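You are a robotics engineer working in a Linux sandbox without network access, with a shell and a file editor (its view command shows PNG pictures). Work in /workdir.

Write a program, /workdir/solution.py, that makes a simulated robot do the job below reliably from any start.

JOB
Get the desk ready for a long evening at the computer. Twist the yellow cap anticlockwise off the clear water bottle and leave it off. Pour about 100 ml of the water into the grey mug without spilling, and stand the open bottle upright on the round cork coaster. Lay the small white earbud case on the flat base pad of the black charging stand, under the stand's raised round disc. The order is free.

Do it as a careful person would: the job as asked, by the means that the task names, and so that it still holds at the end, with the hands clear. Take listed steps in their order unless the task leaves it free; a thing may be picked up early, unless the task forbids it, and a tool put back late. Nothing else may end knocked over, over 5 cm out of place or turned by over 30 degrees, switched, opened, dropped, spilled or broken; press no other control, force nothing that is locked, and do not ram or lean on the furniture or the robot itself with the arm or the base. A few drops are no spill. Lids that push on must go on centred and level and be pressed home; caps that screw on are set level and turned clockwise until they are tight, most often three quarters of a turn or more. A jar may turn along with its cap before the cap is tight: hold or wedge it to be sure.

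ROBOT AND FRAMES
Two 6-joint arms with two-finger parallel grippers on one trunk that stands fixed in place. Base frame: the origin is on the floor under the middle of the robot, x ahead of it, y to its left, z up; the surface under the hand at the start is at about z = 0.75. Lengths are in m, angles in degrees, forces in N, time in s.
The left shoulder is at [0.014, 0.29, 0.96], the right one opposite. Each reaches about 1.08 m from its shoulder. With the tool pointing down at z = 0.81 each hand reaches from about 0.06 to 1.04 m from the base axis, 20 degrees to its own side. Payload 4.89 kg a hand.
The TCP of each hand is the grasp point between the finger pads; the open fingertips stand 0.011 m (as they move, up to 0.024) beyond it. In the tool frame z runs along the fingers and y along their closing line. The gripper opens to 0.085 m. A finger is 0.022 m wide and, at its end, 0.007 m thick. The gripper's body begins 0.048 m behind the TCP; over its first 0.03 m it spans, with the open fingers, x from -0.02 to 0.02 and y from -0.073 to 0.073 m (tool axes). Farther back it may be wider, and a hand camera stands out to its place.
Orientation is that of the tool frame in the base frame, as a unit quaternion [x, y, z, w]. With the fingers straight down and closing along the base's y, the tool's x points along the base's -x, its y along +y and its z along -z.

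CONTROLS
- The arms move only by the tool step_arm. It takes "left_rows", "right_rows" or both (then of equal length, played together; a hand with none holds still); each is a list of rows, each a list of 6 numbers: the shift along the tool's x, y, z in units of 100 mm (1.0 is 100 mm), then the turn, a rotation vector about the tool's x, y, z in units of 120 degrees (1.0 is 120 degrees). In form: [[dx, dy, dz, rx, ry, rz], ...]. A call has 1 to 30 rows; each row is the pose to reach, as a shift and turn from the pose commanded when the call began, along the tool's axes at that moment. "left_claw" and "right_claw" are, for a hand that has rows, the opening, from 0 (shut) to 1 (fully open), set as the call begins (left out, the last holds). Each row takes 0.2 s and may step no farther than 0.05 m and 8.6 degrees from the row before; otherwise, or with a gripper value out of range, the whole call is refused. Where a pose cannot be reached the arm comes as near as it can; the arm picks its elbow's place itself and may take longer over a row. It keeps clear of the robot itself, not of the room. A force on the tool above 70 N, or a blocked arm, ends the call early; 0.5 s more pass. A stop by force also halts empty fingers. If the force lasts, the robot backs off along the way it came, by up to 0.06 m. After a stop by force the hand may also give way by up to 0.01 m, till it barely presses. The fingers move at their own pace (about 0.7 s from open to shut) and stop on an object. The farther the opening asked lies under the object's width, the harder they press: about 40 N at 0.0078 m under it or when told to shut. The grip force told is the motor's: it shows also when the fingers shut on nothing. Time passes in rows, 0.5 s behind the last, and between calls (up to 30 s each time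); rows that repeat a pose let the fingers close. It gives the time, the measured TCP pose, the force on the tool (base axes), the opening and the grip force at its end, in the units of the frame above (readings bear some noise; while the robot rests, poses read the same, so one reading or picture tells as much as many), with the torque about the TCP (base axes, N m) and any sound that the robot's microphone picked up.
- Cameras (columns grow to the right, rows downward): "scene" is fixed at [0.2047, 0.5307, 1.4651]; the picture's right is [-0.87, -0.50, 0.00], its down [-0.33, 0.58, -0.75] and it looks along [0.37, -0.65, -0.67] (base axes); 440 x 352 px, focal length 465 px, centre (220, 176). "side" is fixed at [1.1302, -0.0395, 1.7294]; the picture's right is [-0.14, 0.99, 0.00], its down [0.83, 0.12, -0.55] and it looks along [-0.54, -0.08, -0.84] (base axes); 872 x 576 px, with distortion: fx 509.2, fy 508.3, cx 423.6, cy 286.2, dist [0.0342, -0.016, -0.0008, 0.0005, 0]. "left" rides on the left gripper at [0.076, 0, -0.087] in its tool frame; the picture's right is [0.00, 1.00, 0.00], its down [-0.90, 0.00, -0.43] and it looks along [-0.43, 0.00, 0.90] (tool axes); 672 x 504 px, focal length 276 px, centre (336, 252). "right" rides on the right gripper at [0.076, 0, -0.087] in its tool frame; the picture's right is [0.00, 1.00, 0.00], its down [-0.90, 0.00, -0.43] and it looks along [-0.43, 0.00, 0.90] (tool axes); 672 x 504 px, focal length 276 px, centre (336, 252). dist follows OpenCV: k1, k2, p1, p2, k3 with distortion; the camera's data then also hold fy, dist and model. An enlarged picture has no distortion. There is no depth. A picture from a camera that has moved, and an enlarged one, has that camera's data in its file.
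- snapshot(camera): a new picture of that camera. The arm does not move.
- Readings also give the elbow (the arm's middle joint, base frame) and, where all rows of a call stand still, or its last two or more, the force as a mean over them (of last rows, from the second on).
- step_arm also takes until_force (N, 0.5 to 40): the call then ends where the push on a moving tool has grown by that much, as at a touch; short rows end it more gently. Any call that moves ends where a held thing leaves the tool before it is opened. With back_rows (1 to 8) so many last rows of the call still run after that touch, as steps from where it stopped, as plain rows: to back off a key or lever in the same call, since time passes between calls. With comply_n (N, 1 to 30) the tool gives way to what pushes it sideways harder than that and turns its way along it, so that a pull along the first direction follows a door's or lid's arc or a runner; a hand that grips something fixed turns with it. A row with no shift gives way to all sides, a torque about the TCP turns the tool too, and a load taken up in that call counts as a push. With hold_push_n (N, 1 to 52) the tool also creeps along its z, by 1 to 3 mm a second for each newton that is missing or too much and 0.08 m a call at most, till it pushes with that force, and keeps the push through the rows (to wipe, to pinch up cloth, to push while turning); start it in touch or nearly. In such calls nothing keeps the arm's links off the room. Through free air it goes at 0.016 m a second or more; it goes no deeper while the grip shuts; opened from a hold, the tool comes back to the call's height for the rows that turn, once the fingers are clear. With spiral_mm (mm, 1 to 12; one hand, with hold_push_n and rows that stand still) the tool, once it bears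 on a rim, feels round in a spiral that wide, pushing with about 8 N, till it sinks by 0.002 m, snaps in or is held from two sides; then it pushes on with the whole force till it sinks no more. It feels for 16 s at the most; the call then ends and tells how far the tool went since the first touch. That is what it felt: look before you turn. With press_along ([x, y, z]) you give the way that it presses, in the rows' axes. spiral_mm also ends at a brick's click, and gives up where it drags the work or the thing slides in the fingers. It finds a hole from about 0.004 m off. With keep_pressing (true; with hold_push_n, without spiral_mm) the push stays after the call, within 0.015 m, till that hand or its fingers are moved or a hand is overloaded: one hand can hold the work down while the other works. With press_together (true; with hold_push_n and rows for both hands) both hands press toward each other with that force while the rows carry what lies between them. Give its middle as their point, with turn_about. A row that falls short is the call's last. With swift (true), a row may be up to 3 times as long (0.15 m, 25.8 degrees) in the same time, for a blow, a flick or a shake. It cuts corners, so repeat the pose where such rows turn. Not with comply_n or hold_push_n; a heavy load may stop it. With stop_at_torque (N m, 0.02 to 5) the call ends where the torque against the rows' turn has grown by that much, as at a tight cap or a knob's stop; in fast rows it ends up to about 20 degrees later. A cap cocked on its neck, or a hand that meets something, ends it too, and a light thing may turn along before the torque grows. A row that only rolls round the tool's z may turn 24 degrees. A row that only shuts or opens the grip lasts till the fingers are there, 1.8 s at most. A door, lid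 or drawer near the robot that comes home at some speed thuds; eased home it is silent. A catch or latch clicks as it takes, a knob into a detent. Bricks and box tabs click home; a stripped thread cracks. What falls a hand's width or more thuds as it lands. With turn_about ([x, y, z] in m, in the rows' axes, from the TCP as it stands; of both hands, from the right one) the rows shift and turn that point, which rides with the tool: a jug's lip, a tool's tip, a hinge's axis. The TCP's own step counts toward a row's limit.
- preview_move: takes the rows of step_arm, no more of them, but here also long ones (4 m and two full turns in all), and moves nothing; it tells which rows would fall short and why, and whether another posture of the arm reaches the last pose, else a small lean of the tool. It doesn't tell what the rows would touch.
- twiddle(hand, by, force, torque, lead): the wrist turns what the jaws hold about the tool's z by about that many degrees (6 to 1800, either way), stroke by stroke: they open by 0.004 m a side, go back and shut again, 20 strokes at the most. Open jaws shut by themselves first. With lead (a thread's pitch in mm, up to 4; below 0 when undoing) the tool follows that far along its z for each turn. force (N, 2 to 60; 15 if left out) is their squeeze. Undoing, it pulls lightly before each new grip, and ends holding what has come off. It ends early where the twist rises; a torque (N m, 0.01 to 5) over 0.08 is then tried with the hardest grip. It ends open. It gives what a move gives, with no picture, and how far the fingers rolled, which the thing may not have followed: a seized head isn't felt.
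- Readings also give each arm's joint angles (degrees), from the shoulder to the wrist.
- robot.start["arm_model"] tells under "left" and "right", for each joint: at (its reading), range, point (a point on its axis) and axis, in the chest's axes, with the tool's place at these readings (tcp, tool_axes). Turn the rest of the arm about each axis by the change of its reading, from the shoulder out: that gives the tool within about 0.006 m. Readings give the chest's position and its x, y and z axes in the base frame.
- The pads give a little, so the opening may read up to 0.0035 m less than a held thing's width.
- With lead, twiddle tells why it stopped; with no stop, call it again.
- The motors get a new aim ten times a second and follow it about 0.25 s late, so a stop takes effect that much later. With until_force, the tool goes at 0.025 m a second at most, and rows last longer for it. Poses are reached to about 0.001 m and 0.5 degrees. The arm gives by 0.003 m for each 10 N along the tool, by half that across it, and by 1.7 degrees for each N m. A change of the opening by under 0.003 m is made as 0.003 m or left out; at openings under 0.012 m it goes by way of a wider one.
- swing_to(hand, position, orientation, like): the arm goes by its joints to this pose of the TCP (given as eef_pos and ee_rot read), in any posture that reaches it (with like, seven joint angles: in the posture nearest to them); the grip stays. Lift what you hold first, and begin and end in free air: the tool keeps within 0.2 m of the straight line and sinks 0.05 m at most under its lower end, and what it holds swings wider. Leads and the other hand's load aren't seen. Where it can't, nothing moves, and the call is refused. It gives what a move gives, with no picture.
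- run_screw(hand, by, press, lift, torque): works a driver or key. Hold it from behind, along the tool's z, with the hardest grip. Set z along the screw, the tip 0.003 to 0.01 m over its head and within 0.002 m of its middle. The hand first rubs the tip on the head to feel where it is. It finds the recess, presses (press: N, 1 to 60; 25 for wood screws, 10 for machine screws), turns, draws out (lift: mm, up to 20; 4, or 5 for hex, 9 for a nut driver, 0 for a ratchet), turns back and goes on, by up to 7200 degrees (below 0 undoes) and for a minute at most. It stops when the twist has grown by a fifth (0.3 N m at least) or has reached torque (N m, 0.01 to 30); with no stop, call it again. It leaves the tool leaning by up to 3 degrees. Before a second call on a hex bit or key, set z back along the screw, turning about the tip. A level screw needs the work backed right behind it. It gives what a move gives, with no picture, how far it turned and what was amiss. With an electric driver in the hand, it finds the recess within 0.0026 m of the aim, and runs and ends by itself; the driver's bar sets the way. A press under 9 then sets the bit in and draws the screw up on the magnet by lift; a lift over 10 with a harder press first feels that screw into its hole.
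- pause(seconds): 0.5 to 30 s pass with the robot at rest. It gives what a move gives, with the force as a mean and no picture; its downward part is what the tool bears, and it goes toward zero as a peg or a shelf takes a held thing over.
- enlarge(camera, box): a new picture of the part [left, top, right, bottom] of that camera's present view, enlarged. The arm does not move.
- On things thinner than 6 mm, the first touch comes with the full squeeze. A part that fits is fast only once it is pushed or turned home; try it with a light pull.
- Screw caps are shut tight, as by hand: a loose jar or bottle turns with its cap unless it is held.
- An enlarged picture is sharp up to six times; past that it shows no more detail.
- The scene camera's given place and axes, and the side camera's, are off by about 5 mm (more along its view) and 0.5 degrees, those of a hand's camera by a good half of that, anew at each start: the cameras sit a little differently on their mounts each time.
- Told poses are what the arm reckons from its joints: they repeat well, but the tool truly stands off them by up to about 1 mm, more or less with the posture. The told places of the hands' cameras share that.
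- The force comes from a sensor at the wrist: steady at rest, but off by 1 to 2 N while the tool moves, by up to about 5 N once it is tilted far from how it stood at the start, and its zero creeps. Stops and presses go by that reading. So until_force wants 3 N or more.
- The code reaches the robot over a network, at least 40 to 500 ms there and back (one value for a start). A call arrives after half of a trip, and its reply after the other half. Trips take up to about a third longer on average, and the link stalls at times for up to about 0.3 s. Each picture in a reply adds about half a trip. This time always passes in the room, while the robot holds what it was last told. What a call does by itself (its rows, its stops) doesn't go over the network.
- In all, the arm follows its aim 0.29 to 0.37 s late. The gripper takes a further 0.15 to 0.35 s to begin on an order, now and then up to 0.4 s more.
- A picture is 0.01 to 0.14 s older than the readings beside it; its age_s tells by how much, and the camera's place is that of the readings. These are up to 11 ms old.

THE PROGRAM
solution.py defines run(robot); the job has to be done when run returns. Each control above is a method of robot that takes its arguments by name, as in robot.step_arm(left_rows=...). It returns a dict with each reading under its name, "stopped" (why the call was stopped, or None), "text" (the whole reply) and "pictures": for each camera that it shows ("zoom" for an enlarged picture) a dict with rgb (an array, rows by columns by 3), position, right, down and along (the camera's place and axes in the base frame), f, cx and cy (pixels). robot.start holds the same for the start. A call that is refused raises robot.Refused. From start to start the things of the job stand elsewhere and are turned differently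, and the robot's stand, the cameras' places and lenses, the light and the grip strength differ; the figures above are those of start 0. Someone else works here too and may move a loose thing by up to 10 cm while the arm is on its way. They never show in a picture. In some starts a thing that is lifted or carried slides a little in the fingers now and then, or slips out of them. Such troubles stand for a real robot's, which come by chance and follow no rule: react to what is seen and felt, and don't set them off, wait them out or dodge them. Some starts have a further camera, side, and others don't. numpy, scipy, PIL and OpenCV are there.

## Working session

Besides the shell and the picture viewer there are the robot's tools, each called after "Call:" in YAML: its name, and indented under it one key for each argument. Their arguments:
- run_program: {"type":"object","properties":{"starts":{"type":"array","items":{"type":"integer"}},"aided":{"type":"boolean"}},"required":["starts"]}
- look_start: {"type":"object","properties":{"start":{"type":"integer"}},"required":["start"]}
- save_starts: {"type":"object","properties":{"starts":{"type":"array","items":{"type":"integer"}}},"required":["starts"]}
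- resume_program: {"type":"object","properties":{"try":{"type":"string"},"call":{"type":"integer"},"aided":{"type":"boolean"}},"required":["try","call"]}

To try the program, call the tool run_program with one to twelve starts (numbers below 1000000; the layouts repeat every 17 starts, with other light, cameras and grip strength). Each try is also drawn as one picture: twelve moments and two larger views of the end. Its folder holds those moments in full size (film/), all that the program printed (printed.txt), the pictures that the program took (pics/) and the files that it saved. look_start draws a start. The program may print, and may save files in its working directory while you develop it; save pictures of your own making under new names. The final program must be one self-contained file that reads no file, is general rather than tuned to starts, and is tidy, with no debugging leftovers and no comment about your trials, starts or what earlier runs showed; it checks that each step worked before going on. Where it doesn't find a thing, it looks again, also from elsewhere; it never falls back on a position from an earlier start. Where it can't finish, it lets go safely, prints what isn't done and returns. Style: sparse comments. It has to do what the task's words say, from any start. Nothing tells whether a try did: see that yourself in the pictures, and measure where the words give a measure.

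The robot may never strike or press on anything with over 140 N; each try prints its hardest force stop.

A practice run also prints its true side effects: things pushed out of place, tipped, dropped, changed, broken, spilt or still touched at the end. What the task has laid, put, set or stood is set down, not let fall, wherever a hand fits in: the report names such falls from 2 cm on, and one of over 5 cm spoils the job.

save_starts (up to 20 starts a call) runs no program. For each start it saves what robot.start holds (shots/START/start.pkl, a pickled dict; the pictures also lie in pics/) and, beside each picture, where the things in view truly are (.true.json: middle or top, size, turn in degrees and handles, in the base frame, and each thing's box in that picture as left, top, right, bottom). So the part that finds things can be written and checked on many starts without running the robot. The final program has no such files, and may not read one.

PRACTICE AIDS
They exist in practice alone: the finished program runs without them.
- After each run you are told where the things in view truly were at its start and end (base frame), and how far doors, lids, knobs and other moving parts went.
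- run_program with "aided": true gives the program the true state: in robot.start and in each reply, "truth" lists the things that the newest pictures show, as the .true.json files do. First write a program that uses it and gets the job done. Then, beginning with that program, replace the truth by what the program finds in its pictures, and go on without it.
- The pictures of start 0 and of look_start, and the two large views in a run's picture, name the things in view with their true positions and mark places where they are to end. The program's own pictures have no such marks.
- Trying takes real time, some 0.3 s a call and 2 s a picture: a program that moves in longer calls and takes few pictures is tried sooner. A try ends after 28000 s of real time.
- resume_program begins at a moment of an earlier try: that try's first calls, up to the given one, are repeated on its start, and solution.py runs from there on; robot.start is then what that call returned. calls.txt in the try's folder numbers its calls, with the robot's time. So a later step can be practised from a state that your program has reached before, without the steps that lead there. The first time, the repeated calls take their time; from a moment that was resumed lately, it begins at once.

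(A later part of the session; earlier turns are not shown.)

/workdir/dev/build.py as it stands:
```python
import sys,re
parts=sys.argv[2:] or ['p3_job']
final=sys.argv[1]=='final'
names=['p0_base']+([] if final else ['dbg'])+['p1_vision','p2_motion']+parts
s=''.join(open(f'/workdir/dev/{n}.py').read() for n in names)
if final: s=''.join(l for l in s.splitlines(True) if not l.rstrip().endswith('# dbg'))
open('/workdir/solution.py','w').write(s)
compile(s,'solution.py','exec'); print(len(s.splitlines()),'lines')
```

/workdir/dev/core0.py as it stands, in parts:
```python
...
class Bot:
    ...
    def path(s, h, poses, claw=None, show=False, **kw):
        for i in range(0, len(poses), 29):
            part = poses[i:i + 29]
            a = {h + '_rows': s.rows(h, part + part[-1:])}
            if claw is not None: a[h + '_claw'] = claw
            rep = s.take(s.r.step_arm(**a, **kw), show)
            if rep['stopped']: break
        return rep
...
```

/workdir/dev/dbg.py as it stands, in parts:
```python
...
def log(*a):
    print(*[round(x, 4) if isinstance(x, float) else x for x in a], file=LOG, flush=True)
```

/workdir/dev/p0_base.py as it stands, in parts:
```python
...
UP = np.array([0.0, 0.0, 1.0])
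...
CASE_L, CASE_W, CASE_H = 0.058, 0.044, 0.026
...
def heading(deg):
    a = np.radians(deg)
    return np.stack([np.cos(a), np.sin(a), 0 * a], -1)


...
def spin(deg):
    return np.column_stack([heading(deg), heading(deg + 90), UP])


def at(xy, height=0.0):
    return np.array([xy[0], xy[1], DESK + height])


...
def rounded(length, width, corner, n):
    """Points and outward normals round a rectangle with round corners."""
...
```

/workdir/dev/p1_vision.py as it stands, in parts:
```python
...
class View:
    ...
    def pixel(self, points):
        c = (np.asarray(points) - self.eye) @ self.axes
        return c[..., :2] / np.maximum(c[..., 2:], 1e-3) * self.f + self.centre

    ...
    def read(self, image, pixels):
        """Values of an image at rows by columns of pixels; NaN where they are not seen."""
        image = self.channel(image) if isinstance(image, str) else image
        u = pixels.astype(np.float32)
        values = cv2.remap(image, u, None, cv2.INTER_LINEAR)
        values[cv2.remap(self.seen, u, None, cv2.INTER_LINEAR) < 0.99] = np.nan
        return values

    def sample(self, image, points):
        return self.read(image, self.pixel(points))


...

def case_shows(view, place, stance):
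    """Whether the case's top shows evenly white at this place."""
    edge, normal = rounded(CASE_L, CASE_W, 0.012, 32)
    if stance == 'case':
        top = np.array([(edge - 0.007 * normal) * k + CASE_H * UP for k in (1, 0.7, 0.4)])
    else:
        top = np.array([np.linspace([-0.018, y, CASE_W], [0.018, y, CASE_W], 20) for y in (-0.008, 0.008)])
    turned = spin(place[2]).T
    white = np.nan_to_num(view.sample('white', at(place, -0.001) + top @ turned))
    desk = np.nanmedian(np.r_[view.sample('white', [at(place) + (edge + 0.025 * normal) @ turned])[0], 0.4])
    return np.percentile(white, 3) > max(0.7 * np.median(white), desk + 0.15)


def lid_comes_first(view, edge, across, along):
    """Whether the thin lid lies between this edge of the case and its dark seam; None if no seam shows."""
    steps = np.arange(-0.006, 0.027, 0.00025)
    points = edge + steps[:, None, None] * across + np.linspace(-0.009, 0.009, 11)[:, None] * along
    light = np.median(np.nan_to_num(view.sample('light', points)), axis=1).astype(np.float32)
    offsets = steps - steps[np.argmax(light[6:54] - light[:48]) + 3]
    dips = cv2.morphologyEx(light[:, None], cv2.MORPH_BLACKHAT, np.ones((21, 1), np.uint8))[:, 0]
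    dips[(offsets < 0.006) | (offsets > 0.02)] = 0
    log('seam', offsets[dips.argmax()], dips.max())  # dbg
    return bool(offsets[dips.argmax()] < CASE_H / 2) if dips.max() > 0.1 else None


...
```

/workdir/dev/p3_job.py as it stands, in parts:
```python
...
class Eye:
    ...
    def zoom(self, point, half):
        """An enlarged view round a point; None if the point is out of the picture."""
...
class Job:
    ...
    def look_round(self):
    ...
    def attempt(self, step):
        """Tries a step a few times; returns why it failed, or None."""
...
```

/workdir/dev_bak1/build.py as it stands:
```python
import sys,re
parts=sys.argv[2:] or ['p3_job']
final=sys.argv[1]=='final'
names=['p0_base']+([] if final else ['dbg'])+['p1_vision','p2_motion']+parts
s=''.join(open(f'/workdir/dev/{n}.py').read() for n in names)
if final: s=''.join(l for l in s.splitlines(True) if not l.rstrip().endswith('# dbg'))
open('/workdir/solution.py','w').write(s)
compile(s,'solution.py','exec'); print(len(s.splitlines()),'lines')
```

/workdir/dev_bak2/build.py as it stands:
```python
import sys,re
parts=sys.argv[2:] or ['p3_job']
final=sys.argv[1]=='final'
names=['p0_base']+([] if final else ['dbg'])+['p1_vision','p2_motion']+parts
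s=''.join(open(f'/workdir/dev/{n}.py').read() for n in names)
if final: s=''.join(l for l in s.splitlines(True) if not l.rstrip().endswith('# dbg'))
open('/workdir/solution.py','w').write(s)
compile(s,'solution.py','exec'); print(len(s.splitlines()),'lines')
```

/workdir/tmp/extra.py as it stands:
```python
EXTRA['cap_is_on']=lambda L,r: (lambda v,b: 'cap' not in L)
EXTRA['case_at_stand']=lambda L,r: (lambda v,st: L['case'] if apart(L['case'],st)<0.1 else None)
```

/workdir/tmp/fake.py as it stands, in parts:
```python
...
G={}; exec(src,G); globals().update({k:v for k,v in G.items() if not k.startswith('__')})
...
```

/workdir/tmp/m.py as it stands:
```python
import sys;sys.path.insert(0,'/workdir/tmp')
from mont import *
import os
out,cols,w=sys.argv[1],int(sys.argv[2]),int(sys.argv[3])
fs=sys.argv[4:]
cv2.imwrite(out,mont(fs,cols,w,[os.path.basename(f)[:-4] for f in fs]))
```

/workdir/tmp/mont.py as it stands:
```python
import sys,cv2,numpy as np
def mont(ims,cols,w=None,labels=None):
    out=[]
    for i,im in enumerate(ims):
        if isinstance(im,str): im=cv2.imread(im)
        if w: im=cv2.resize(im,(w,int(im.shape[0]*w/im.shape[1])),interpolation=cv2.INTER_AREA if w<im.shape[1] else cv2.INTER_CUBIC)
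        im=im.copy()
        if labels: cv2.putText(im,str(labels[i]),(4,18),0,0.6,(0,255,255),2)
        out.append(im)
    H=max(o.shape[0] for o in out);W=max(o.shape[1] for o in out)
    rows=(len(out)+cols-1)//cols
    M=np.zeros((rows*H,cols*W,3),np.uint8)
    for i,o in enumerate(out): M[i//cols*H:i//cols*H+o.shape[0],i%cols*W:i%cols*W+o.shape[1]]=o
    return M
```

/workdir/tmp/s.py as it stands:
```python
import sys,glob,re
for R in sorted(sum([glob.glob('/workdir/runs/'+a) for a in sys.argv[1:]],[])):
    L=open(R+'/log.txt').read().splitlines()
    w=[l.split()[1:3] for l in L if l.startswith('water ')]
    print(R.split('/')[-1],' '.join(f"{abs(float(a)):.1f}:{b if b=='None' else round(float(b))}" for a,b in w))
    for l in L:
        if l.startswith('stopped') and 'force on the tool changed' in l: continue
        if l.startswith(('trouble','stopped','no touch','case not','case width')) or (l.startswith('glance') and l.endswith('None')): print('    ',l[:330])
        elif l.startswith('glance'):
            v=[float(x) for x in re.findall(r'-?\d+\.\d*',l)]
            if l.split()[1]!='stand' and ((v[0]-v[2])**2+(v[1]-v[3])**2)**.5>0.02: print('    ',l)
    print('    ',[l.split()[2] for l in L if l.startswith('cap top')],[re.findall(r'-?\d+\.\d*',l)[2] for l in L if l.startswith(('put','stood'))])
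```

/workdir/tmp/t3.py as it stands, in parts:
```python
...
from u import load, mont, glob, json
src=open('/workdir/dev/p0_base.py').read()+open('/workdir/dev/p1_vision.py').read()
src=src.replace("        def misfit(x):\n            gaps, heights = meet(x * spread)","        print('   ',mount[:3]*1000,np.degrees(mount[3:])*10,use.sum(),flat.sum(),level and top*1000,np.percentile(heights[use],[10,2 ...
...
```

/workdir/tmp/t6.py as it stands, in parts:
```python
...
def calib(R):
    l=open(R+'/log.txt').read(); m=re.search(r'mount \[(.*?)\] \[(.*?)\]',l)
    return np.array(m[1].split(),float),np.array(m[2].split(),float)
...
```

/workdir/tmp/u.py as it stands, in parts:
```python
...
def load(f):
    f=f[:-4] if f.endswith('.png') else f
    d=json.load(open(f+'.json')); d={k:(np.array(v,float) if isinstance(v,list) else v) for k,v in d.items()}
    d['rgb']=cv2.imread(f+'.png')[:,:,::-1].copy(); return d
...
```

View /workdir/tmp/a.png

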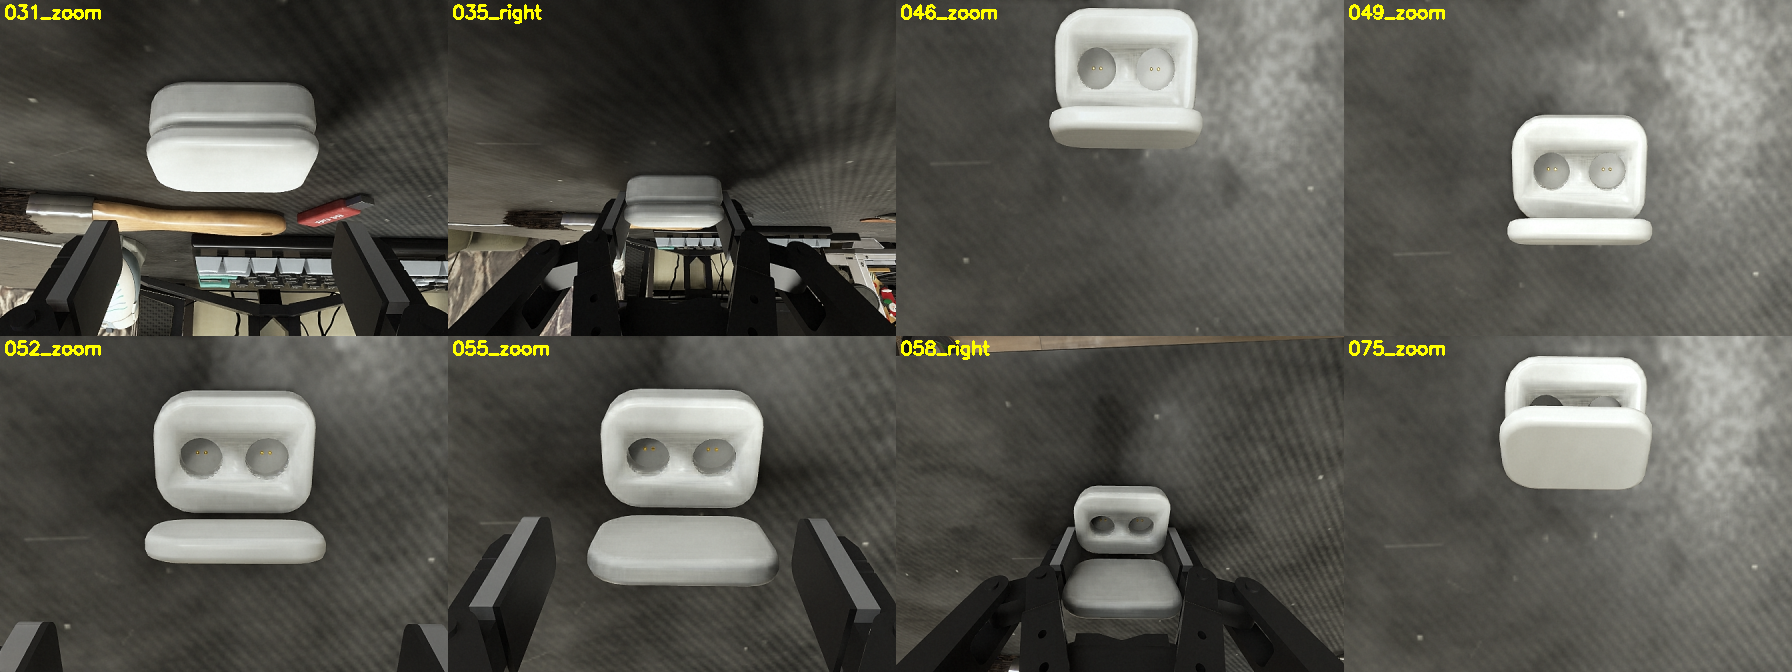

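```bash
cd /workdir; cat > dev/e8.py <<'E'


def run(robot):
    job = Job(robot)
    job.look_round()
    log('TEST BEGINS')
    print(job.attempt(job.lay_case))
E
python3 dev/build.py dev p3_job e8; python3 tmp/s.py '012_*' | grep -A3 start55 | cut -c1-200; grep -h "put\|stood" runs/012_start55/log.txt
```

```text
1437 lines
012_start55 0.0:1 45.0:1 70.3:0 75.1:0 78.1:0 80.0:0 81.8:31 84.0:73 84.9:92 85.1:95 85.3:112 0.0:109
     stopped: it has come off its thread and is still held [22.2, 19.0, 0.0, 90.8, 110.0, 89.9, -152.1] 0.0315
     stopped right stopped in row 8 (right hand): the held thing left the tool; the commanded pose is now the measured one [  0.7483  -0.2138   0.8445 -51.2855  50.     180.    ] [  0.8575  -0.0933   
     trouble the right hand stopped: stopped in row 8 (right hand): the held thing left the tool; the commanded pose is now the measured one
put cap [ 0.0007 -0.0001 -0.0022] [-0.2 -0.2  1.2] 0.0315
stood [0.     0.0001 0.0007] [-3.5 -1.7 -0.4]
put case [-0.0002  0.0004 -0.0057] [0.  0.  0.8] 0.058
put case [ 0.0005 -0.      0.0032] [-1.  -0.6  2.7] 0.058
```

Call:
run_program:
  starts: [66,55,67]

```text
start 66: the program ran to its end; ended at 146 s after 86 calls; force stops 0; side effects: none; picture: runs/015_start66/film.png
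truly, at the start (base frame, m): water bottle middle [0.576, -0.026, 0.856], turned 153.0 degrees; mug middle [0.522, -0.152, 0.797], turned 92.0 degrees; coaster top [0.642, 0.304, 0.756], turned 161.0 degrees; earbud case middle [0.65, -0.443, 0.758], turned -90.0 degrees; charging stand base pad top [0.997, -0.074, 0.767], turned -79.0 degrees; lid middle [0.576, -0.026, 0.96], turned 153.0 degrees; earbud case lid middle [0.65, -0.443, 0.771], turned to -0.0 degrees (shut 0.0, open 105.0); red usb stick middle [0.765, -0.376, 0.754], turned 45.0 degrees; space bar middle [0.854, -0.317, 0.776], slid to -0.0 (shut 0.0, open 0.004); second alt key middle [0.851, -0.388, 0.776], slid to -0.0 (shut 0.0, open 0.004); function key middle [0.85, -0.412, 0.776], slid to -0.0 (shut 0.0, open 0.004); letter m key middle [0.871, -0.353, 0.776], slid to -0.0 (shut 0.0, open 0.004); letter n key middle [0.872, -0.334, 0.776], slid to -0.0 (shut 0.0, open 0.004); menu key middle [0.849, -0.436, 0.776], slid to -0.0 (shut 0.0, open 0.004); comma key middle [0.87, -0.372, 0.776], slid to -0.0 (shut 0.0, open 0.004); letter b key middle [0.873, -0.315, 0.776], slid to -0.0 (shut 0.0, open 0.004)
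truly, at the end (base frame, m): water bottle middle [0.576, -0.026, 0.856], turned 153.0 degrees; mug middle [0.522, -0.152, 0.797], turned 92.0 degrees; coaster top [0.642, 0.304, 0.756], turned 161.0 degrees; earbud case middle [1.001, -0.076, 0.775], turned 101.0 degrees; charging stand base pad top [0.997, -0.074, 0.767], turned -79.0 degrees; phone charging disc middle [0.997, -0.045, 0.881], turned to -0.0 degrees (shut 0.0, open 73.0); control key middle [0.859, -0.198, 0.776], slid to -0.0 (shut 0.0, open 0.004); shift key middle [0.877, -0.208, 0.776], slid to -0.0 (shut 0.0, open 0.004); system key middle [0.858, -0.222, 0.776], slid to -0.0 (shut 0.0, open 0.004); caps lock key middle [0.897, -0.204, 0.777], slid to -0.0 (shut 0.0, open 0.004); tab key middle [0.916, -0.203, 0.778], slid to -0.0 (shut 0.0, open 0.004); alt key middle [0.857, -0.245, 0.776], slid to -0.0 (shut 0.0, open 0.004); letter z key middle [0.876, -0.239, 0.776], slid to -0.0 (shut 0.0, open 0.004); letter a key middle [0.895, -0.23, 0.777], slid to -0.0 (shut 0.0, open 0.004); escape key middle [0.935, -0.199, 0.779], slid to -0.0 (shut 0.0, open 0.004); long watch strap middle [0.777, -0.15, 0.752], turned to 0.8 degrees (shut -20.0, open 75.0)
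truly, parts that move: earbud case lid turns from 0 (shut) to 105 (open) degrees: -0 at the start, -0 to 0.1 on the way, -0 at the end; space bar slides from 0 (shut) to 4 (open) mm: -0 at the start, -0 to -0 on the way, -0 at the end; second alt key slides from 0 (shut) to 4 (open) mm: -0 at the start, -0 to -0 on the way, -0 at the end; function key slides from 0 (shut) to 4 (open) mm: -0 at the start, -0 to -0 on the way, -0 at the end; letter m key slides from 0 (shut) to 4 (open) mm: -0 at the start, -0 to -0 on the way, -0 at the end; letter n key slides from 0 (shut) to 4 (open) mm: -0 at the start, -0 to -0 on the way, -0 at the end; menu key slides from 0 (shut) to 4 (open) mm: -0 at the start, -0 to -0 on the way, -0 at the end; comma key slides from 0 (shut) to 4 (open) mm: -0 at the start, -0 to -0 on the way, -0 at the end
None

start 55: the program ran to its end; ended at 311 s after 176 calls; force stops 0; side effects: none; picture: runs/015_start55/film.png
truly, at the start (base frame, m): water bottle middle [0.573, -0.065, 0.856], turned 118.0 degrees; mug middle [0.514, -0.392, 0.797], turned -71.0 degrees; coaster top [0.543, 0.189, 0.756], turned -83.0 degrees; earbud case middle [0.683, -0.288, 0.758], turned -176.0 degrees; charging stand base pad top [0.947, -0.074, 0.767], turned -79.0 degrees; lid middle [0.573, -0.065, 0.96], turned 118.0 degrees; coaster middle [0.543, 0.189, 0.753], turned -83.0 degrees; earbud case lid middle [0.683, -0.288, 0.771], turned to -0.0 degrees (shut 0.0, open 105.0); red usb stick middle [0.715, -0.376, 0.754], turned 45.0 degrees; blue phone middle [0.722, 0.105, 0.754], turned 11.0 degrees; space bar middle [0.804, -0.317, 0.776], slid to -0.0 (shut 0.0, open 0.004); yellow pencil middle [0.742, 0.398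, 0.828], turned -86.0 degrees; second alt key middle [0.801, -0.388, 0.776], slid to -0.0 (shut 0.0, open 0.004); blue pencil middle [0.729, 0.399, 0.819], turned -86.0 degrees; pen middle [0.683, -0.15, 0.755], turned -88.0 degrees; desk lamp middle [0.646, 0.492, 0.955], turned 85.0 degrees
truly, at the end (base frame, m): water bottle middle [0.573, -0.065, 0.856], turned 118.0 degrees; mug middle [0.514, -0.392, 0.797], turned -71.0 degrees; coaster top [0.543, 0.189, 0.756], turned -83.0 degrees; earbud case middle [0.604, -0.218, 0.758], turned 110.0 degrees; charging stand base pad top [0.947, -0.074, 0.767], turned -79.0 degrees; lid middle [0.573, -0.065, 0.96], turned 118.0 degrees
truly, parts that move: earbud case lid turns from 0 (shut) to 105 (open) degrees: -0 at the start, -0 to 0.6 on the way, 0.6 at the end; space bar slides from 0 (shut) to 4 (open) mm: -0 at the start, -0 to -0 on the way, -0 at the end; second alt key slides from 0 (shut) to 4 (open) mm: -0 at the start, -0 to -0 on the way, -0 at the end; function key slides from 0 (shut) to 4 (open) mm: -0 at the start, -0 to -0 on the way, -0 at the end; alt key slides from 0 (shut) to 4 (open) mm: -0 at the start, -0 to -0 on the way, -0 at the end; letter n key slides from 0 (shut) to 4 (open) mm: -0 at the start, -0 to -0 on the way, -0 at the end; letter b key slides from 0 (shut) to 4 (open) mm: -0 at the start, -0 to -0 on the way, -0 at the end; letter m key slides from 0 (shut) to 4 (open) mm: -0 at the start, -0 to -0 on the way, -0 at the end
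no clear way for the right hand

start 67: the program ran to its end; ended at 246 s after 127 calls; force stops 0; side effects: none; picture: runs/015_start67/film.png
truly, at the start (base frame, m): water bottle middle [0.618, -0.068, 0.856], turned -165.0 degrees; mug middle [0.577, -0.279, 0.797], turned 87.0 degrees; coaster top [0.543, 0.131, 0.756], turned -131.0 degrees; earbud case middle [0.85, -0.123, 0.758], turned 40.0 degrees; charging stand base pad top [0.997, -0.074, 0.767], turned -79.0 degrees; lid middle [0.618, -0.068, 0.96], turned -165.0 degrees; red usb stick middle [0.765, -0.376, 0.754], turned 45.0 degrees; coaster middle [0.543, 0.131, 0.753], turned -131.0 degrees
truly, at the end (base frame, m): water bottle middle [0.618, -0.068, 0.856], turned -165.0 degrees; mug middle [0.577, -0.279, 0.797], turned 87.0 degrees; coaster top [0.543, 0.131, 0.756], turned -131.0 degrees; earbud case middle [0.683, -0.44, 0.758], turned 88.0 degrees; charging stand base pad top [0.997, -0.074, 0.767], turned -79.0 degrees
truly, parts that move: system key slides from 0 (shut) to 4 (open) mm: -0 at the start, -0 to -0 on the way, -0 at the end; alt key slides from 0 (shut) to 4 (open) mm: -0 at the start, -0 to -0 on the way, -0 at the end; control key slides from 0 (shut) to 4 (open) mm: -0 at the start, -0 to -0 on the way, -0 at the end; letter z key slides from 0 (shut) to 4 (open) mm: -0 at the start, -0 to -0 on the way, -0 at the end; shift key slides from 0 (shut) to 4 (open) mm: -0 at the start, -0 to -0 on the way, -0 at the end; letter x key slides from 0 (shut) to 4 (open) mm: -0 at the start, -0 to -0 on the way, -0 at the end; long watch strap turns from -20 (shut) to 75 (open) degrees: 0.8 at the start, 0.8 to 0.8 on the way, 0.8 at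 the end; letter c key slides from 0 (shut) to 4 (open) mm: -0 at the start, -0 to -0 on the way, -0 at the end
no clear way for the right hand
```

```bash
cd /workdir; for s in 66 55 67; do echo == $s; grep -v "glance stand\|glance mug\|glance coaster\|survey\|mount\|force on the tool changed" runs/015_start$s/log.txt | cut -c1-270 | head -36; done
```

```text
== 66
TEST BEGINS
on pad None [ 0.9982 -0.0755 11.367 ]
glance case [ 0.646 -0.444] [  0.6475  -0.4443 -90.0802] case
slanted grasp 0.02 [  0.6445  -0.4443   0.7755  -0.0802  50.     180.    ]
case held 0.058
seam 0.0155 0.45277262
stopped right stopped in row 14 (right hand): the held thing left the tool; the commanded pose is now the measured one [  0.8089  -0.2234   0.8342   6.9153  50.     180.    ] [  0.9071  -0.0938   0.8045  11.367   50.     180.    ] [0.4 0.2 0.4] 0.0
trouble the right hand stopped: stopped in row 14 (right hand): the held thing left the tool; the commanded pose is now the measured one
on pad None [ 0.9982 -0.0753 11.2172]
glance case [ 0.8089 -0.2237] None
glance case (np.float64(0.879399999999992), np.float64(-0.2101999999999999)) None
seam 0.008 0.86291885
glance case (np.float64(0.7023999999999984), np.float64(-0.28519999999999995)) [  0.7048  -0.2844 -31.8071] case on edge
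slanted grasp 0.0155 [  0.7032  -0.287    0.7755  58.1929  50.     180.    ]
seam 0.008 0.86291885
tip over 58.1929 0.0195 [  0.7048  -0.2844   0.7755  58.1929  90.     180.    ]
case held 0.058
put case [0.0001 0.0011 0.0163] [1.6 0.2 1.2] 0.058
glance case [ 0.7  -0.28] [  0.7013  -0.2815 -76.2883] case
slanted grasp 0.02 [  0.6984  -0.2822   0.7755  13.7117  50.     180.    ]
case held 0.058
seam 0.0155 0.48007727
put case [-0.0002 -0.0005  0.0006] [1.5 0.6 1.8] 0.058
on pad [ 1.0017 -0.0765  0.78  ] [ 0.9982 -0.0755 11.1772]
== 55
TEST BEGINS
on pad None [ 0.9488 -0.0748 11.2133]
glance case [ 0.682 -0.288] [ 0.6829 -0.2889  4.2601] case
slanted grasp 0.0026 [  0.6831  -0.2919   0.7755  94.2601  50.     180.    ]
upright grasp 0.0192 [  0.6829  -0.2889   0.7755  94.2601  90.     180.    ] 0.074
case not there
glance case [ 0.6829 -0.2889] [ 0.6826 -0.2889  4.2784] case
slanted grasp 0.0026 [  0.6828  -0.2919   0.7755  94.2784  50.     180.    ]
upright grasp 0.0192 [  0.6826  -0.2889   0.7755  94.2784  90.     180.    ] 0.074
case not there
glance case [ 0.6826 -0.2889] [ 0.6827 -0.2891  4.1948] case
slanted grasp 0.0026 [  0.6829  -0.2921   0.7755  94.1948  50.     180.    ]
upright grasp 0.0192 [  0.6827  -0.2891   0.7755  94.1948  90.     180.    ] 0.074
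case not there
glance case [ 0.6827 -0.2891] [ 0.6825 -0.2888  4.0714] case
slanted grasp 0.0026 [  0.6827  -0.2918   0.7755  94.0714  50.     180.    ]
upright grasp 0.0192 [  0.6825  -0.2888   0.7755  94.0714  90.     180.    ] 0.074
case not there
glance case [ 0.6825 -0.2888] [ 0.6826 -0.2888  4.2146] case
slanted grasp 0.0026 [  0.6828  -0.2918   0.7755  94.2146  50.     180.    ]
upright grasp 0.0192 [  0.6826  -0.2888   0.7755  94.2146  90.     180.    ] 0.074
case not there
glance case [ 0.6826 -0.2888] [ 0.6828 -0.289   4.2978] case
slanted grasp 0.0026 [  0.6831  -0.292    0.7755  94.2978  50.     180.    ]
upright grasp 0.0192 [  0.6828  -0.289    0.7755  94.2978  90.     180.    ] 0.074
case not there
glance case [ 0.6828 -0.289 ] [ 0.6829 -0.2888  4.0591] case
slanted grasp 0.0026 [  0.6832  -0.2918   0.7755  94.0591  50.     180.    ]
upright grasp 0.0192 [  0.6829  -0.2888   0.7755  94.0591  90.     180.    ] 0.074
case not there
glance case [ 0.6829 -0.2888] [ 0.6828 -0.289   4.2032] case
slanted grasp 0.0026 [  0.683   -0.292    0.7755  94.2032  50.     180.    ]
upright grasp 0.0192 [  0.6828  -0.289    0.7755  94.2032  90.     180.    ] 0.074
case not there
trouble the case could not be picked up
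on pad None [ 0.9486 -0.075  11.1049]
== 67
TEST BEGINS
on pad None [ 0.9987 -0.074  11.3042]
glance case [ 0.85  -0.124] [ 0.8506 -0.1242 39.8691] case
slanted grasp -0.0433 [  0.8487  -0.1219   0.7755 -50.1309  50.     180.    ]
upright grasp 0.0085 [  0.8506  -0.1242   0.7755  39.8691  90.     180.    ] 0.06
case held 0.044
stopped right stopped in row 6 (right hand): the held thing left the tool; the commanded pose is now the measured one [  0.826   -0.1669   0.8459  20.2293  90.     180.    ] [  0.76    -0.28     0.7905 -38.6901  90.     180.    ] [-0.2  0.6  0.3] 0.0
trouble the right hand stopped: stopped in row 6 (right hand): the held thing left the tool; the commanded pose is now the measured one
on pad None [ 0.9987 -0.074  11.1537]
glance case [ 0.8259 -0.1671] [ 0.8316 -0.1253 58.3972] case
glance case [ 0.8316 -0.1253] [ 0.8324 -0.1234 58.6353] case
slanted grasp -0.0455 [  0.8298  -0.1219   0.7755 -31.3647  50.     180.    ]
upright grasp 0.0063 [  0.8324  -0.1234   0.7755 -31.3647  90.     180.    ] 0.074
case held 0.0581
put case [-0.0001 -0.0002 -0.0003] [-0.3  0.7  1.8] 0.0581
glance case [ 0.74 -0.28] [  0.7406  -0.2806 -37.7168] case
slanted grasp 0.0178 [  0.7388  -0.283    0.7755  52.2832  50.     180.    ]
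case held 0.0581
seam 0.0158 0.5312023
trouble no clear way for the right hand
put case [-0.0003 -0.0001  0.0026] [-0.1  1.   2.8] 0.0581
on pad None [ 0.999  -0.0742 11.1495]
glance case [ 0.68 -0.44] [  0.6835  -0.4406 -91.6211] case
slanted grasp 0.02 [  0.6805  -0.4405   0.7755  -1.6211  50.     180.    ]
case held 0.0581
seam 0.0158 0.5062089
trouble no clear way for the right hand
put case [-0.      0.0001  0.    ] [-0.1  1.1  2.5] 0.0581
on pad None [ 0.9987 -0.0741 11.2812]
glance case [ 0.68 -0.44] [  0.6832  -0.4405 -92.0316] case
slanted grasp 0.02 [  0.6802  -0.4404   0.7755  -2.0316  50.     180.    ]
case held 0.0581
seam 0.0158 0.53035784
trouble no clear way for the right hand
put case [0.0002 0.0001 0.0003] [0.1 0.6 1.7] 0.0581
```

```bash
cd /workdir; A=runs/015_start55/pics; ls $A | grep png | sed -n 10,24p | tr '\n' ' '; python3 tmp/m.py tmp/a.png 4 448 $(ls $A/*zoom.png | sed -n 6,9p); tail -22 runs/015_start55/log.txt | cut -c1-150; cat tmp/why.py | head -40; sed -n 1,80p tmp/fake.py
```

```text
018_zoom.png 020_zoom.png 023_zoom.png 025_zoom.png 028_zoom.png 032_zoom.png 034_zoom.png 038_zoom.png 042_zoom.png 044_zoom.png 048_zoom.png 052_zoom.png 054_zoom.png 058_zoom.png 062_zoom.png glance mug [ 0.508  -0.3763] [ 0.5078 -0.3761  0.    ] mug
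glance stand [ 0.9486 -0.075 ] [ 0.9486 -0.0749 11.331 ] puck
on pad None [ 0.9486 -0.0749 11.331 ]
glance case [ 0.6  -0.22] [  0.6036  -0.2191 -69.2423] case
slanted grasp 0.02 [  0.6007  -0.2202   0.7755  20.7577  50.     180.    ]
case held 0.058
seam 0.0158 0.57829475
trouble no clear way for the right hand
stopped right stopped in row 10 (right hand): the force on the tool changed by as much as was asked; the commanded pose now lies on the row's line, as
stopped right stopped in row 3 (right hand): the force on the tool changed by as much as was asked; the commanded pose now lies on the row's line, as 
put case [-0.0002  0.0002  0.0001] [-0.2 -0.5  2.8] 0.058
glance mug [ 0.5078 -0.3761] [ 0.5077 -0.376   0.    ] mug
glance stand [ 0.9486 -0.0749] [ 0.9485 -0.0746 11.2514] puck
on pad None [ 0.9485 -0.0746 11.2514]
glance case [ 0.6  -0.22] [  0.6027  -0.2199 -70.1438] case
slanted grasp 0.02 [  0.5999  -0.2209   0.7755  19.8562  50.     180.    ]
case held 0.058
seam 0.0155 0.42935753
trouble no clear way for the right hand
stopped right stopped in row 10 (right hand): the force on the tool changed by as much as was asked; the commanded pose now lies on the row's line, as
stopped right stopped in row 3 (right hand): the force on the tool changed by as much as was asked; the commanded pose now lies on the row's line, as 
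put case [0.0001 0.0002 0.0004] [ 0.1 -0.9  2.3] 0.058
import sys; sys.argv=[sys.argv[0]]+sys.argv[1:]
exec(open('/workdir/tmp/fake.py').read().split("if __name__")[0])
np.set_printoptions(precision=3,suppress=True,linewidth=200)
old=Arm.travel
def travel(s,goal,skip=(),margin=0.02,step=0.035):
    if s.route(goal,skip,margin) is None:
        print('  FAIL',s.side,s.pose,'->',goal,'other',s.other.pose)
        for nm,p in (('start',s.pose),('goal',goal)):
            base=s.room([p],skip)[0]
            print('    ',nm,round(base,4),{k:round(float(s.room([p],skip+(k,))[0]),3) for k in ('top','stand','clutter','arm','mug','bottle','case','cap') if s.room([p],skip+(k,))[0]>base})
    old(s,goal,skip,margin,step)
Arm.travel=travel
for a in sys.argv[1:]:
    L=randomlayout(np.random.default_rng(int(a[1:]))) if a[0]=='r' else layout(int(a))
    print(a,play(L,int(a.strip('r'))%17)[1])
import sys,os,json,glob,pickle,time,collections
sys.path.insert(0,'/workdir/tmp'); os.chdir('/workdir/tmp')
src=open('/workdir/solution.py').read()
G={}; exec(src,G); globals().update({k:v for k,v in G.items() if not k.startswith('__')})
def layout(n):
    T={}
    for s in (n,n+17):
      for f in glob.glob(f'/workdir/shots/{s}/pics/*.true.json'):
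        d=json.load(open(f)); d=d['things'] if isinstance(d,dict) else d
        for t in d: T[t['name']+('_top' if 'top' in t else '')]=t
    m=T['mug']
    return dict(bottle=np.r_[T['water bottle']['centre'][:2],0],mug=np.r_[(np.array(m['centre'])-0.019*heading(m['yaw']))[:2],0],handle=m['yaw'],coaster=np.r_[T['coaster_top']['top'][:2],0],case=np.r_[T['earbud case']['centre'][:2],wrap(T['earbud case']['yaw'],180)],stand=np.r_[T['charging stand base pad_top']['top'][:2],11])
if not os.path.exists('clutter.pkl'):
    import t2
    V,tr,T=t2.getrun('/workdir/runs/009_start34'); d=Desk(); c,fr=clutter_map(V); d.set_clutter(c)
    for n in ('bottle','mug','coaster','case'): d.places[n]=tr[n]; d.claim(n)
    pickle.dump((d.clutter,fr),open('clutter.pkl','wb'))
C0,F0=pickle.load(open('clutter.pkl','rb'))
def clutter_for(L):
    dx,dy=L['stand'][0]-0.947,L['stand'][1]+0.074
    M=np.float32([[1,0,dy/MAP_STEP],[0,1,dx/MAP_STEP]])
    return cv2.warpAffine(C0.astype(np.uint8),M,C0.shape[::-1],flags=cv2.INTER_NEAREST)>0,F0+dx
def randomlayout(rng):
    L=layout(int(rng.integers(17))); c,fr=clutter_for(L); D=cv2.distanceTransform((~c).astype(np.uint8),cv2.DIST_L2,5)*MAP_STEP
    R=dict(bottle=.035,mug=.05,coaster=.052,case=.038)
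    while True:
        N=dict(L); N['handle']=rng.uniform(-180,180)
        for n in R:
            a=rng.uniform(0,360); N[n]=L[n]+rng.uniform(0,0.1)*heading(a)
        N['case'][2]=rng.uniform(-90,90)
        H=at(N['mug'])+0.06*heading(N['handle'])
        if all(on_map(D,N[n][0],N[n][1])>R[n]+0.004 and N[n][0]>fr+R[n]-0.012 for n in R) and all(apart(N[a],N[b])>R[a]+R[b]+0.012 for a in R for b in R if a<b) and all(apart(H,N[n])>R[n]+0.028 for n in R if n!='mug') and apart(N['case'],N['stand'])>0.12: return N
class Refused(Exception): pass
class Fake:
    Refused=Refused
    def __init__(s,L,n=0):
        s.L=L; st=pickle.load(open(f'/workdir/shots/{n}/start.pkl','rb')); s.s={k:v for k,v in st.items() if k!='pictures'}; s.start=dict(st); s.held={}; s.t=0; s.ml=0; s.v=380; s.job=None; s.carry=collections.defaultdict(float)
    def rep(s,**k):
        for side,arm in (('left',s.job.left),('right',s.job.right)):
            p=np.array(s.s[side+'_eef_pos']); R=Rotation.from_quat(s.s[side+'_ee_rot']).as_matrix()
            r=reach(p*arm.mirror,R*np.outer(arm.mirror,arm.mirror),s.flip if side=='left' else 1)
            if r is not None: q=r[0].tolist(); s.s[side+'_joint angles']=q[:2]+[0]+q[2:]
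        return dict(s.s,**dict(dict(stopped=None,text=''),**k))
    flip=1
    def step_arm(s,until_force=None,**k):
        side='left' if 'left_rows' in k else 'right'; rows=np.array(k[side+'_rows']); assert len(rows)<=30
        d=np.diff(np.vstack([np.zeros(6),rows]),axis=0); assert np.linalg.norm(d[:,:3],axis=1).max()<=0.5,'long row'
        Rs=Rotation.from_rotvec(np.vstack([np.zeros(3),rows[:,3:]])*120,degrees=True); assert np.degrees((Rs[:-1].inv()*Rs[1:]).magnitude()).max()<=8.6,'fast turn'
        s.t+=0.2*len(rows)+0.8
        p=np.array(s.s[side+'_eef_pos']); R=Rotation.from_quat(s.s[side+'_ee_rot'])
        if side in s.held: s.carry[s.held[side][0]]=max(s.carry[s.held[side][0]],(p+R.apply(rows[:,:3]/10))[:,2].max())
        p=p+R.apply(rows[-1,:3]/10); R=R*Rs[-1]; stopped=None
        if side in s.held and until_force:
            n=s.held[side][0]; z={'case':.7755+0.017*(apart(p,s.L['stand'])<0.03),'cap':.776,'bottle':.84+.006*(apart(p,s.L['coaster'])<0.03)}[n]
            if p[2]<z-0.001: p[2]=z; stopped='the force on the tool changed'
        s.s[side+'_eef_pos']=p.tolist(); s.s[side+'_ee_rot']=R.as_quat().tolist(); M=R.as_matrix()
        if side+'_claw' in k:
            w=k[side+'_claw']*0.085
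            if w==0 and side not in s.held:
                n='bottle' if side=='left' else 'case'
                if apart(p,s.L[n])<0.01: s.held[side]=(n,s.L[n][2]-bearing(M[:,1]),0.061 if side=='left' else (0.056 if abs(wrap(s.L[n][2]-bearing(M[:,1]),180))<45 else 0.043))
            if side in s.held:
                if w>s.held[side][2]:
                    n,a,_=s.held.pop(side); s.L[n]=np.r_[p[:2],wrap(a+bearing(M[:,1]),180)]
                else: w=s.held[side][2]
            s.s[side+'_width']=w
        if side=='left' and side in s.held:
            s.L['bottle']=np.r_[p[:2],0]
            h=np.interp(np.degrees(np.arccos(np.clip(M[2,0],-1,1))),HOLDS_TILT,HOLDS_ML)
            if h<s.v: s.ml+=s.v-h; s.v=h
        return s.rep(stopped=stopped)
    def pause(s,seconds): s.t+=seconds; return s.rep()
    def swing_to(s,hand,position,orientation,like): s.s[hand+'_eef_pos']=position; s.s[hand+'_ee_rot']=orientation; s.flip=-1; return s.rep()
    def twiddle(s,**k):
        s.held['right']=('cap',0,0.031); s.s['right_width']=0.031
        s.s['right_ee_rot']=(Rotation.from_quat(s.s['right_ee_rot'])*Rotation.from_rotvec([0,0,-170],degrees=True)).as_quat().tolist()
        return s.rep(text='it has come off')
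    def snapshot(s,camera): return {'pictures':{camera:None}}
    def enlarge(s,camera,box): return {'pictures':{'zoom':None}}
def play(L,n=0,verbose=False):
```

View /workdir/tmp/a.png

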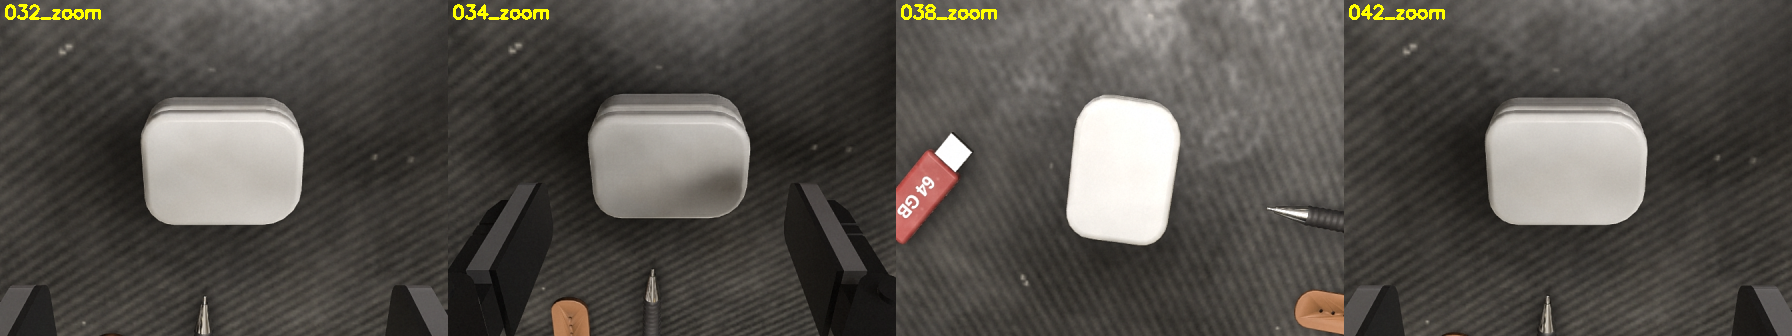

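```bash
cd /workdir; sed -n 80,130p tmp/fake.py; cat > tmp/t16.py <<'E'
import sys; sys.path.insert(0,'/workdir/tmp')
import t2; t2.log=lambda *a: None
from t6 import *
import warnings; warnings.simplefilter('ignore')
def stats(view, place, stance='case'):
    edge, normal = rounded(CASE_L, CASE_W, 0.012, 100)
    if stance == 'case':
        top = np.array([(edge - 0.006 * normal) * k + CASE_H * UP for k in (1, 0.5)])
    else:
        top = np.array([np.linspace([-0.018, y, CASE_W], [0.018, y, CASE_W], 28) for y in (-0.008, 0.008)])
    turned = spin(place[2]).T
    P=at(place, -0.001) + top @ turned
    light=np.nan_to_num(view.sample('light',P))
    white = np.nan_to_num(view.sample('white', P))
    desk = np.nanmedian(np.r_[view.sample('white', [at(place) + (edge + 0.025 * normal) @ turned])[0], 0.4])
    return np.abs(light[:,2:]-light[:,:-2]).max(), np.median(white)-desk
def ok(s): return s[0]<0.2 and s[1]>0.2
for R in sorted(sum([glob.glob('/workdir/runs/'+a) for a in sys.argv[1:]],[])):
    m,t=calib(R); l=open(R+'/log.txt').read()
    gl=[np.array(x.split(),float) for x in re.findall(r'glance case .*? \[(.*?)\]',l)]
    if not gl: continue
    case=gl[0]; out=[]
    for f in sorted(glob.glob(R+'/pics/*zoom.png')):
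        j=json.load(open(f[:-4]+'.json')); d=at(case,CASE_H)-np.array(j['position'])
        p=dict(rgb=np.zeros((1,1,3)),**{k:np.array(v) for k,v in j.items() if k in('position','right','down','along','f','cx','cy')})
        if np.abs(View(p).pixel(at(case,CASE_H))-[336,252]).max()>60 or np.linalg.norm(d)>0.45: continue
        v=View(load(f),m,t); s=stats(v,case)
        sh=[sum(ok(stats(v,case+r*heading(a))) for a in range(0,360,45)) for r in (0.003,0.009,0.015,0.03,0.06)]
        out.append('%.2f/%.2f %s'%(*s,''.join(map(str,sh))))
        if len(out)==3: break
    print(R[-11:],' | '.join(out))
E
python3 tmp/t16.py '012_*' '013_*' '015_*'
```

```text
def play(L,n=0,verbose=False):
    L={k:np.copy(v) for k,v in L.items()}; r=Fake(L,n); out=[]; lines=[]
    G['log']=lambda *a: lines.append(' '.join(str(x) for x in a))
    G['print']=lambda *a: out.append(' '.join(map(str,a)))
    G['View']=lambda *a: 'view'; G['calibrate']=lambda p: 0; G['desk_tint']=lambda p: 0
    G['clutter_map']=lambda v: clutter_for(L)
    key=lambda n: {'puck':'stand','neck':'bottle'}.get(n,n)
    G['candidates']=lambda v,n: [np.r_[L[key(n)],1]]
    G['spot']=lambda v,n,near=None,*a,**k: [np.r_[1,L[key(n)]]]
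    G['measure']=lambda v,n,near,radius=0.15,*a,**k: L[key(n)].copy() if key(n) in L and apart(L[key(n)],near)<radius else None
    G['case_lies']=lambda *a: True; G['water_in']=lambda *a: r.ml; G['handle_bearing']=lambda *a: float(L['handle'])
    for k,v in EXTRA.items(): G[k]=v(L,r)
    class J(Job):
        def __init__(s,robot): super().__init__(robot); robot.job=s
    G['Job']=J
    t=time.time(); G['run'](r)
    if verbose: print('\n'.join(l for l in lines if not l.startswith(('glance','water','weight','stopped'))))
    ok=apart(L['case'],L['stand'])<0.008 and apart(L['bottle'],L['coaster'])<0.005 and 90<r.ml<110
    return ok,f"{'ok ' if ok else 'BAD'} sim {r.t:.0f}s cpu {time.time()-t:.0f}s regrasp {sum('upright' in l for l in lines)} carry { {k:round(float(v)-0.75,2) for k,v in r.carry.items()} } {(out,[l for l in lines if l.startswith('trouble')]) if not ok or any(l.startswith('trouble') for l in lines) else ''}"
EXTRA={}
if os.path.exists('extra.py'): exec(open('extra.py').read())
if __name__=='__main__':
    a=sys.argv[1]
    if a=='all':
        for n in range(int(sys.argv[2]),17,2): print(n,play(layout(n),n)[1],flush=True)
    elif a=='rand':
        bad=0
        for k in range(int(sys.argv[2]),int(sys.argv[3])):
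            L=randomlayout(np.random.default_rng(k)); ok,t=play(L,k%17); bad+=not ok
            if not ok: print(k,t,{n:np.round(v,3).tolist() for n,v in L.items()},flush=True)
        print('bad',bad)
    elif a=='r': k=int(sys.argv[2]); print(play(randomlayout(np.random.default_rng(k)),k%17,True)[1])
    else: print(play(layout(int(a)),int(a),True)[1])
012_start52 0.02/0.85 80000 | 0.03/1.06 80000 | 0.22/0.75 30000
012_start53 0.02/0.91 80000 | 0.06/1.14 80000 | 0.07/1.21 81000
012_start54 0.04/0.87 80000 | 0.07/0.90 80000 | 0.12/0.82 80000
012_start55 0.02/0.94 80000 | 0.02/1.23 80000 | 0.05/1.29 80000
012_start56 0.03/0.87 80000 | 0.08/0.72 80000 | 0.16/0.61 60000
012_start57 0.03/0.98 80000 | 0.03/1.13 80000 | 0.01/1.01 60000
013_start58 0.02/0.96 80000 | 0.05/1.09 80000 | 0.04/1.14 70000
013_start59 0.02/0.89 80000 | 0.03/1.08 80000 | 0.07/1.10 80000
013_start60 0.02/0.89 80000 | 0.05/1.05 80000 | 0.06/1.15 80000
013_start61 0.04/0.85 80000 | 0.04/1.12 80000 | 0.03/1.20 80000
013_start62 0.02/0.84 80000 | 0.06/0.86 80000 | 0.07/0.71 80000
013_start63 0.02/0.87 80000 | 0.07/0.94 80000 | 0.09/1.09 80000
013_start64 0.02/0.89 80000 | 0.04/0.78 80000 | 0.06/0.83 80000
013_start65 0.02/1.01 80000 | 0.02/1.20 80000 | 0.02/1.27 80000
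013_start66 0.02/1.04 80001 | 0.03/1.18 80000 | 0.05/1.27 81000
013_start67 0.03/0.98 80000 | 0.07/0.89 80000 | 0.13/0.70 80000
015_start55 0.02/1.02 80000 | 0.05/0.95 80000 | 0.28/0.76 10000
015_start66 0.03/1.03 80001 | 0.04/1.14 80000 | 0.05/1.26 81000
015_start67 0.03/0.89 80000 | 0.06/0.89 70000 | 0.12/0.70 50000
```

```bash
cd /workdir; sed -i 's/s\[0\]<0.2 and s\[1\]>0.2/s[0]<0.4 and s[1]>0.35/' tmp/t16.py; python3 tmp/t16.py '012_*' '013_*' '015_*' | awk '{print $1,$3,$6,$9}' | tr '\n' ';'
python3 - <<'E'
p='/workdir/dev/p1_vision.py'; s=open(p).read()
old=s[s.index("def case_shows("):s.index("def lid_comes_first")]
new='''def case_shows(view, place, stance):
    """Whether the case's top shows at this place: white, and crossed by no sharp edge."""
    edge, normal = rounded(CASE_L, CASE_W, 0.012, 100)
    if stance == 'case':
        top = np.array([(edge - 0.006 * normal) * k + CASE_H * UP for k in (1, 0.5)])
    else:
        top = np.array([np.linspace([-0.018, y, CASE_W], [0.018, y, CASE_W], 28) for y in (-0.008, 0.008)])
    turned = spin(place[2]).T
    light, white = (np.nan_to_num(view.sample(name, at(place, -0.001) + top @ turned)) for name in ('light', 'white'))
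    desk = np.nanmedian(np.r_[view.sample('white', [at(place) + (edge + 0.025 * normal) @ turned])[0], 0.4])
    return np.abs(light[:, 2:] - light[:, :-2]).max() < 0.4 and np.median(white) > desk + 0.35


'''
s=s.replace(old,new); open(p,'w').write(s)
p='/workdir/tmp/fake.py'; s=open(p).read()
s=s.replace("G['case_lies']=lambda *a: True;","G['case_shows']=lambda *a: True; G['upside_down']=lambda *a: False; G['measure_stand']=lambda *a: L['stand'].copy();")
s=s.replace("{'puck':'stand','neck':'bottle'}","{'puck':'stand','neck':'bottle','case on edge':'case'}")
open(p,'w').write(s)
E
python3 dev/build.py dev p3_job e8; cd tmp; python3 why.py 16 4 2>&1 | cut -c1-250 | head -20
```

```text
012_start52 80000 80000 80000;012_start53 80000 81000 81000;012_start54 80000 80000 80000;012_start55 80000 80000 81000;012_start56 80000 80000 71000;012_start57 80000 80000 81000;013_start58 80000 80000 81000;013_start59 80000 80000 81000;013_start60 80000 81000 81000;013_start61 80000 80000 81000;013_start62 80000 81000 81000;013_start63 80000 81000 81000;013_start64 80000 80000 81000;013_start65 80000 80000 80000;013_start66 80000 81000 81000;013_start67 80000 81000 81000;015_start55 80000 80000 80000;015_start66 80000 81000 81000;015_start67 80000 81000 71000;1437 lines
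16 BAD sim 100s cpu 1s regrasp 1 carry {'case': 0.1} (['None'], [])
  FAIL right [  0.617  -0.221   0.795  19.654  50.    180.   ] -> [  0.856  -0.092   0.804  11.     50.    180.   ] other [   0.33    0.42    1.25 -180.     90.      0.  ]
     start 0.0175 {'top': 0.043}
     goal 0.0088 {'bottle': 0.014}
  FAIL right [  0.597  -0.221   0.795  20.323  50.    180.   ] -> [  0.856  -0.092   0.804  11.     50.    180.   ] other [   0.33    0.42    1.25 -180.     90.      0.  ]
     start 0.0175 {'top': 0.046}
     goal 0.0088 {'bottle': 0.014}
  FAIL right [  0.597  -0.221   0.795  20.323  50.    180.   ] -> [  0.856  -0.092   0.804  11.     50.    180.   ] other [   0.33    0.42    1.25 -180.     90.      0.  ]
     start 0.0175 {'top': 0.046}
     goal 0.0088 {'bottle': 0.014}
  FAIL right [  0.597  -0.221   0.795  20.323  50.    180.   ] -> [  0.856  -0.092   0.804  11.     50.    180.   ] other [   0.33    0.42    1.25 -180.     90.      0.  ]
     start 0.0175 {'top': 0.046}
     goal 0.0088 {'bottle': 0.014}
4 BAD sim 179s cpu 5s regrasp 1 carry {'case': 0.05} (['no clear way for the right hand'], ['trouble no clear way for the right hand', 'trouble no clear way for the right hand', 'trouble no clear way for the right hand', 'trouble no clear way for the
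```

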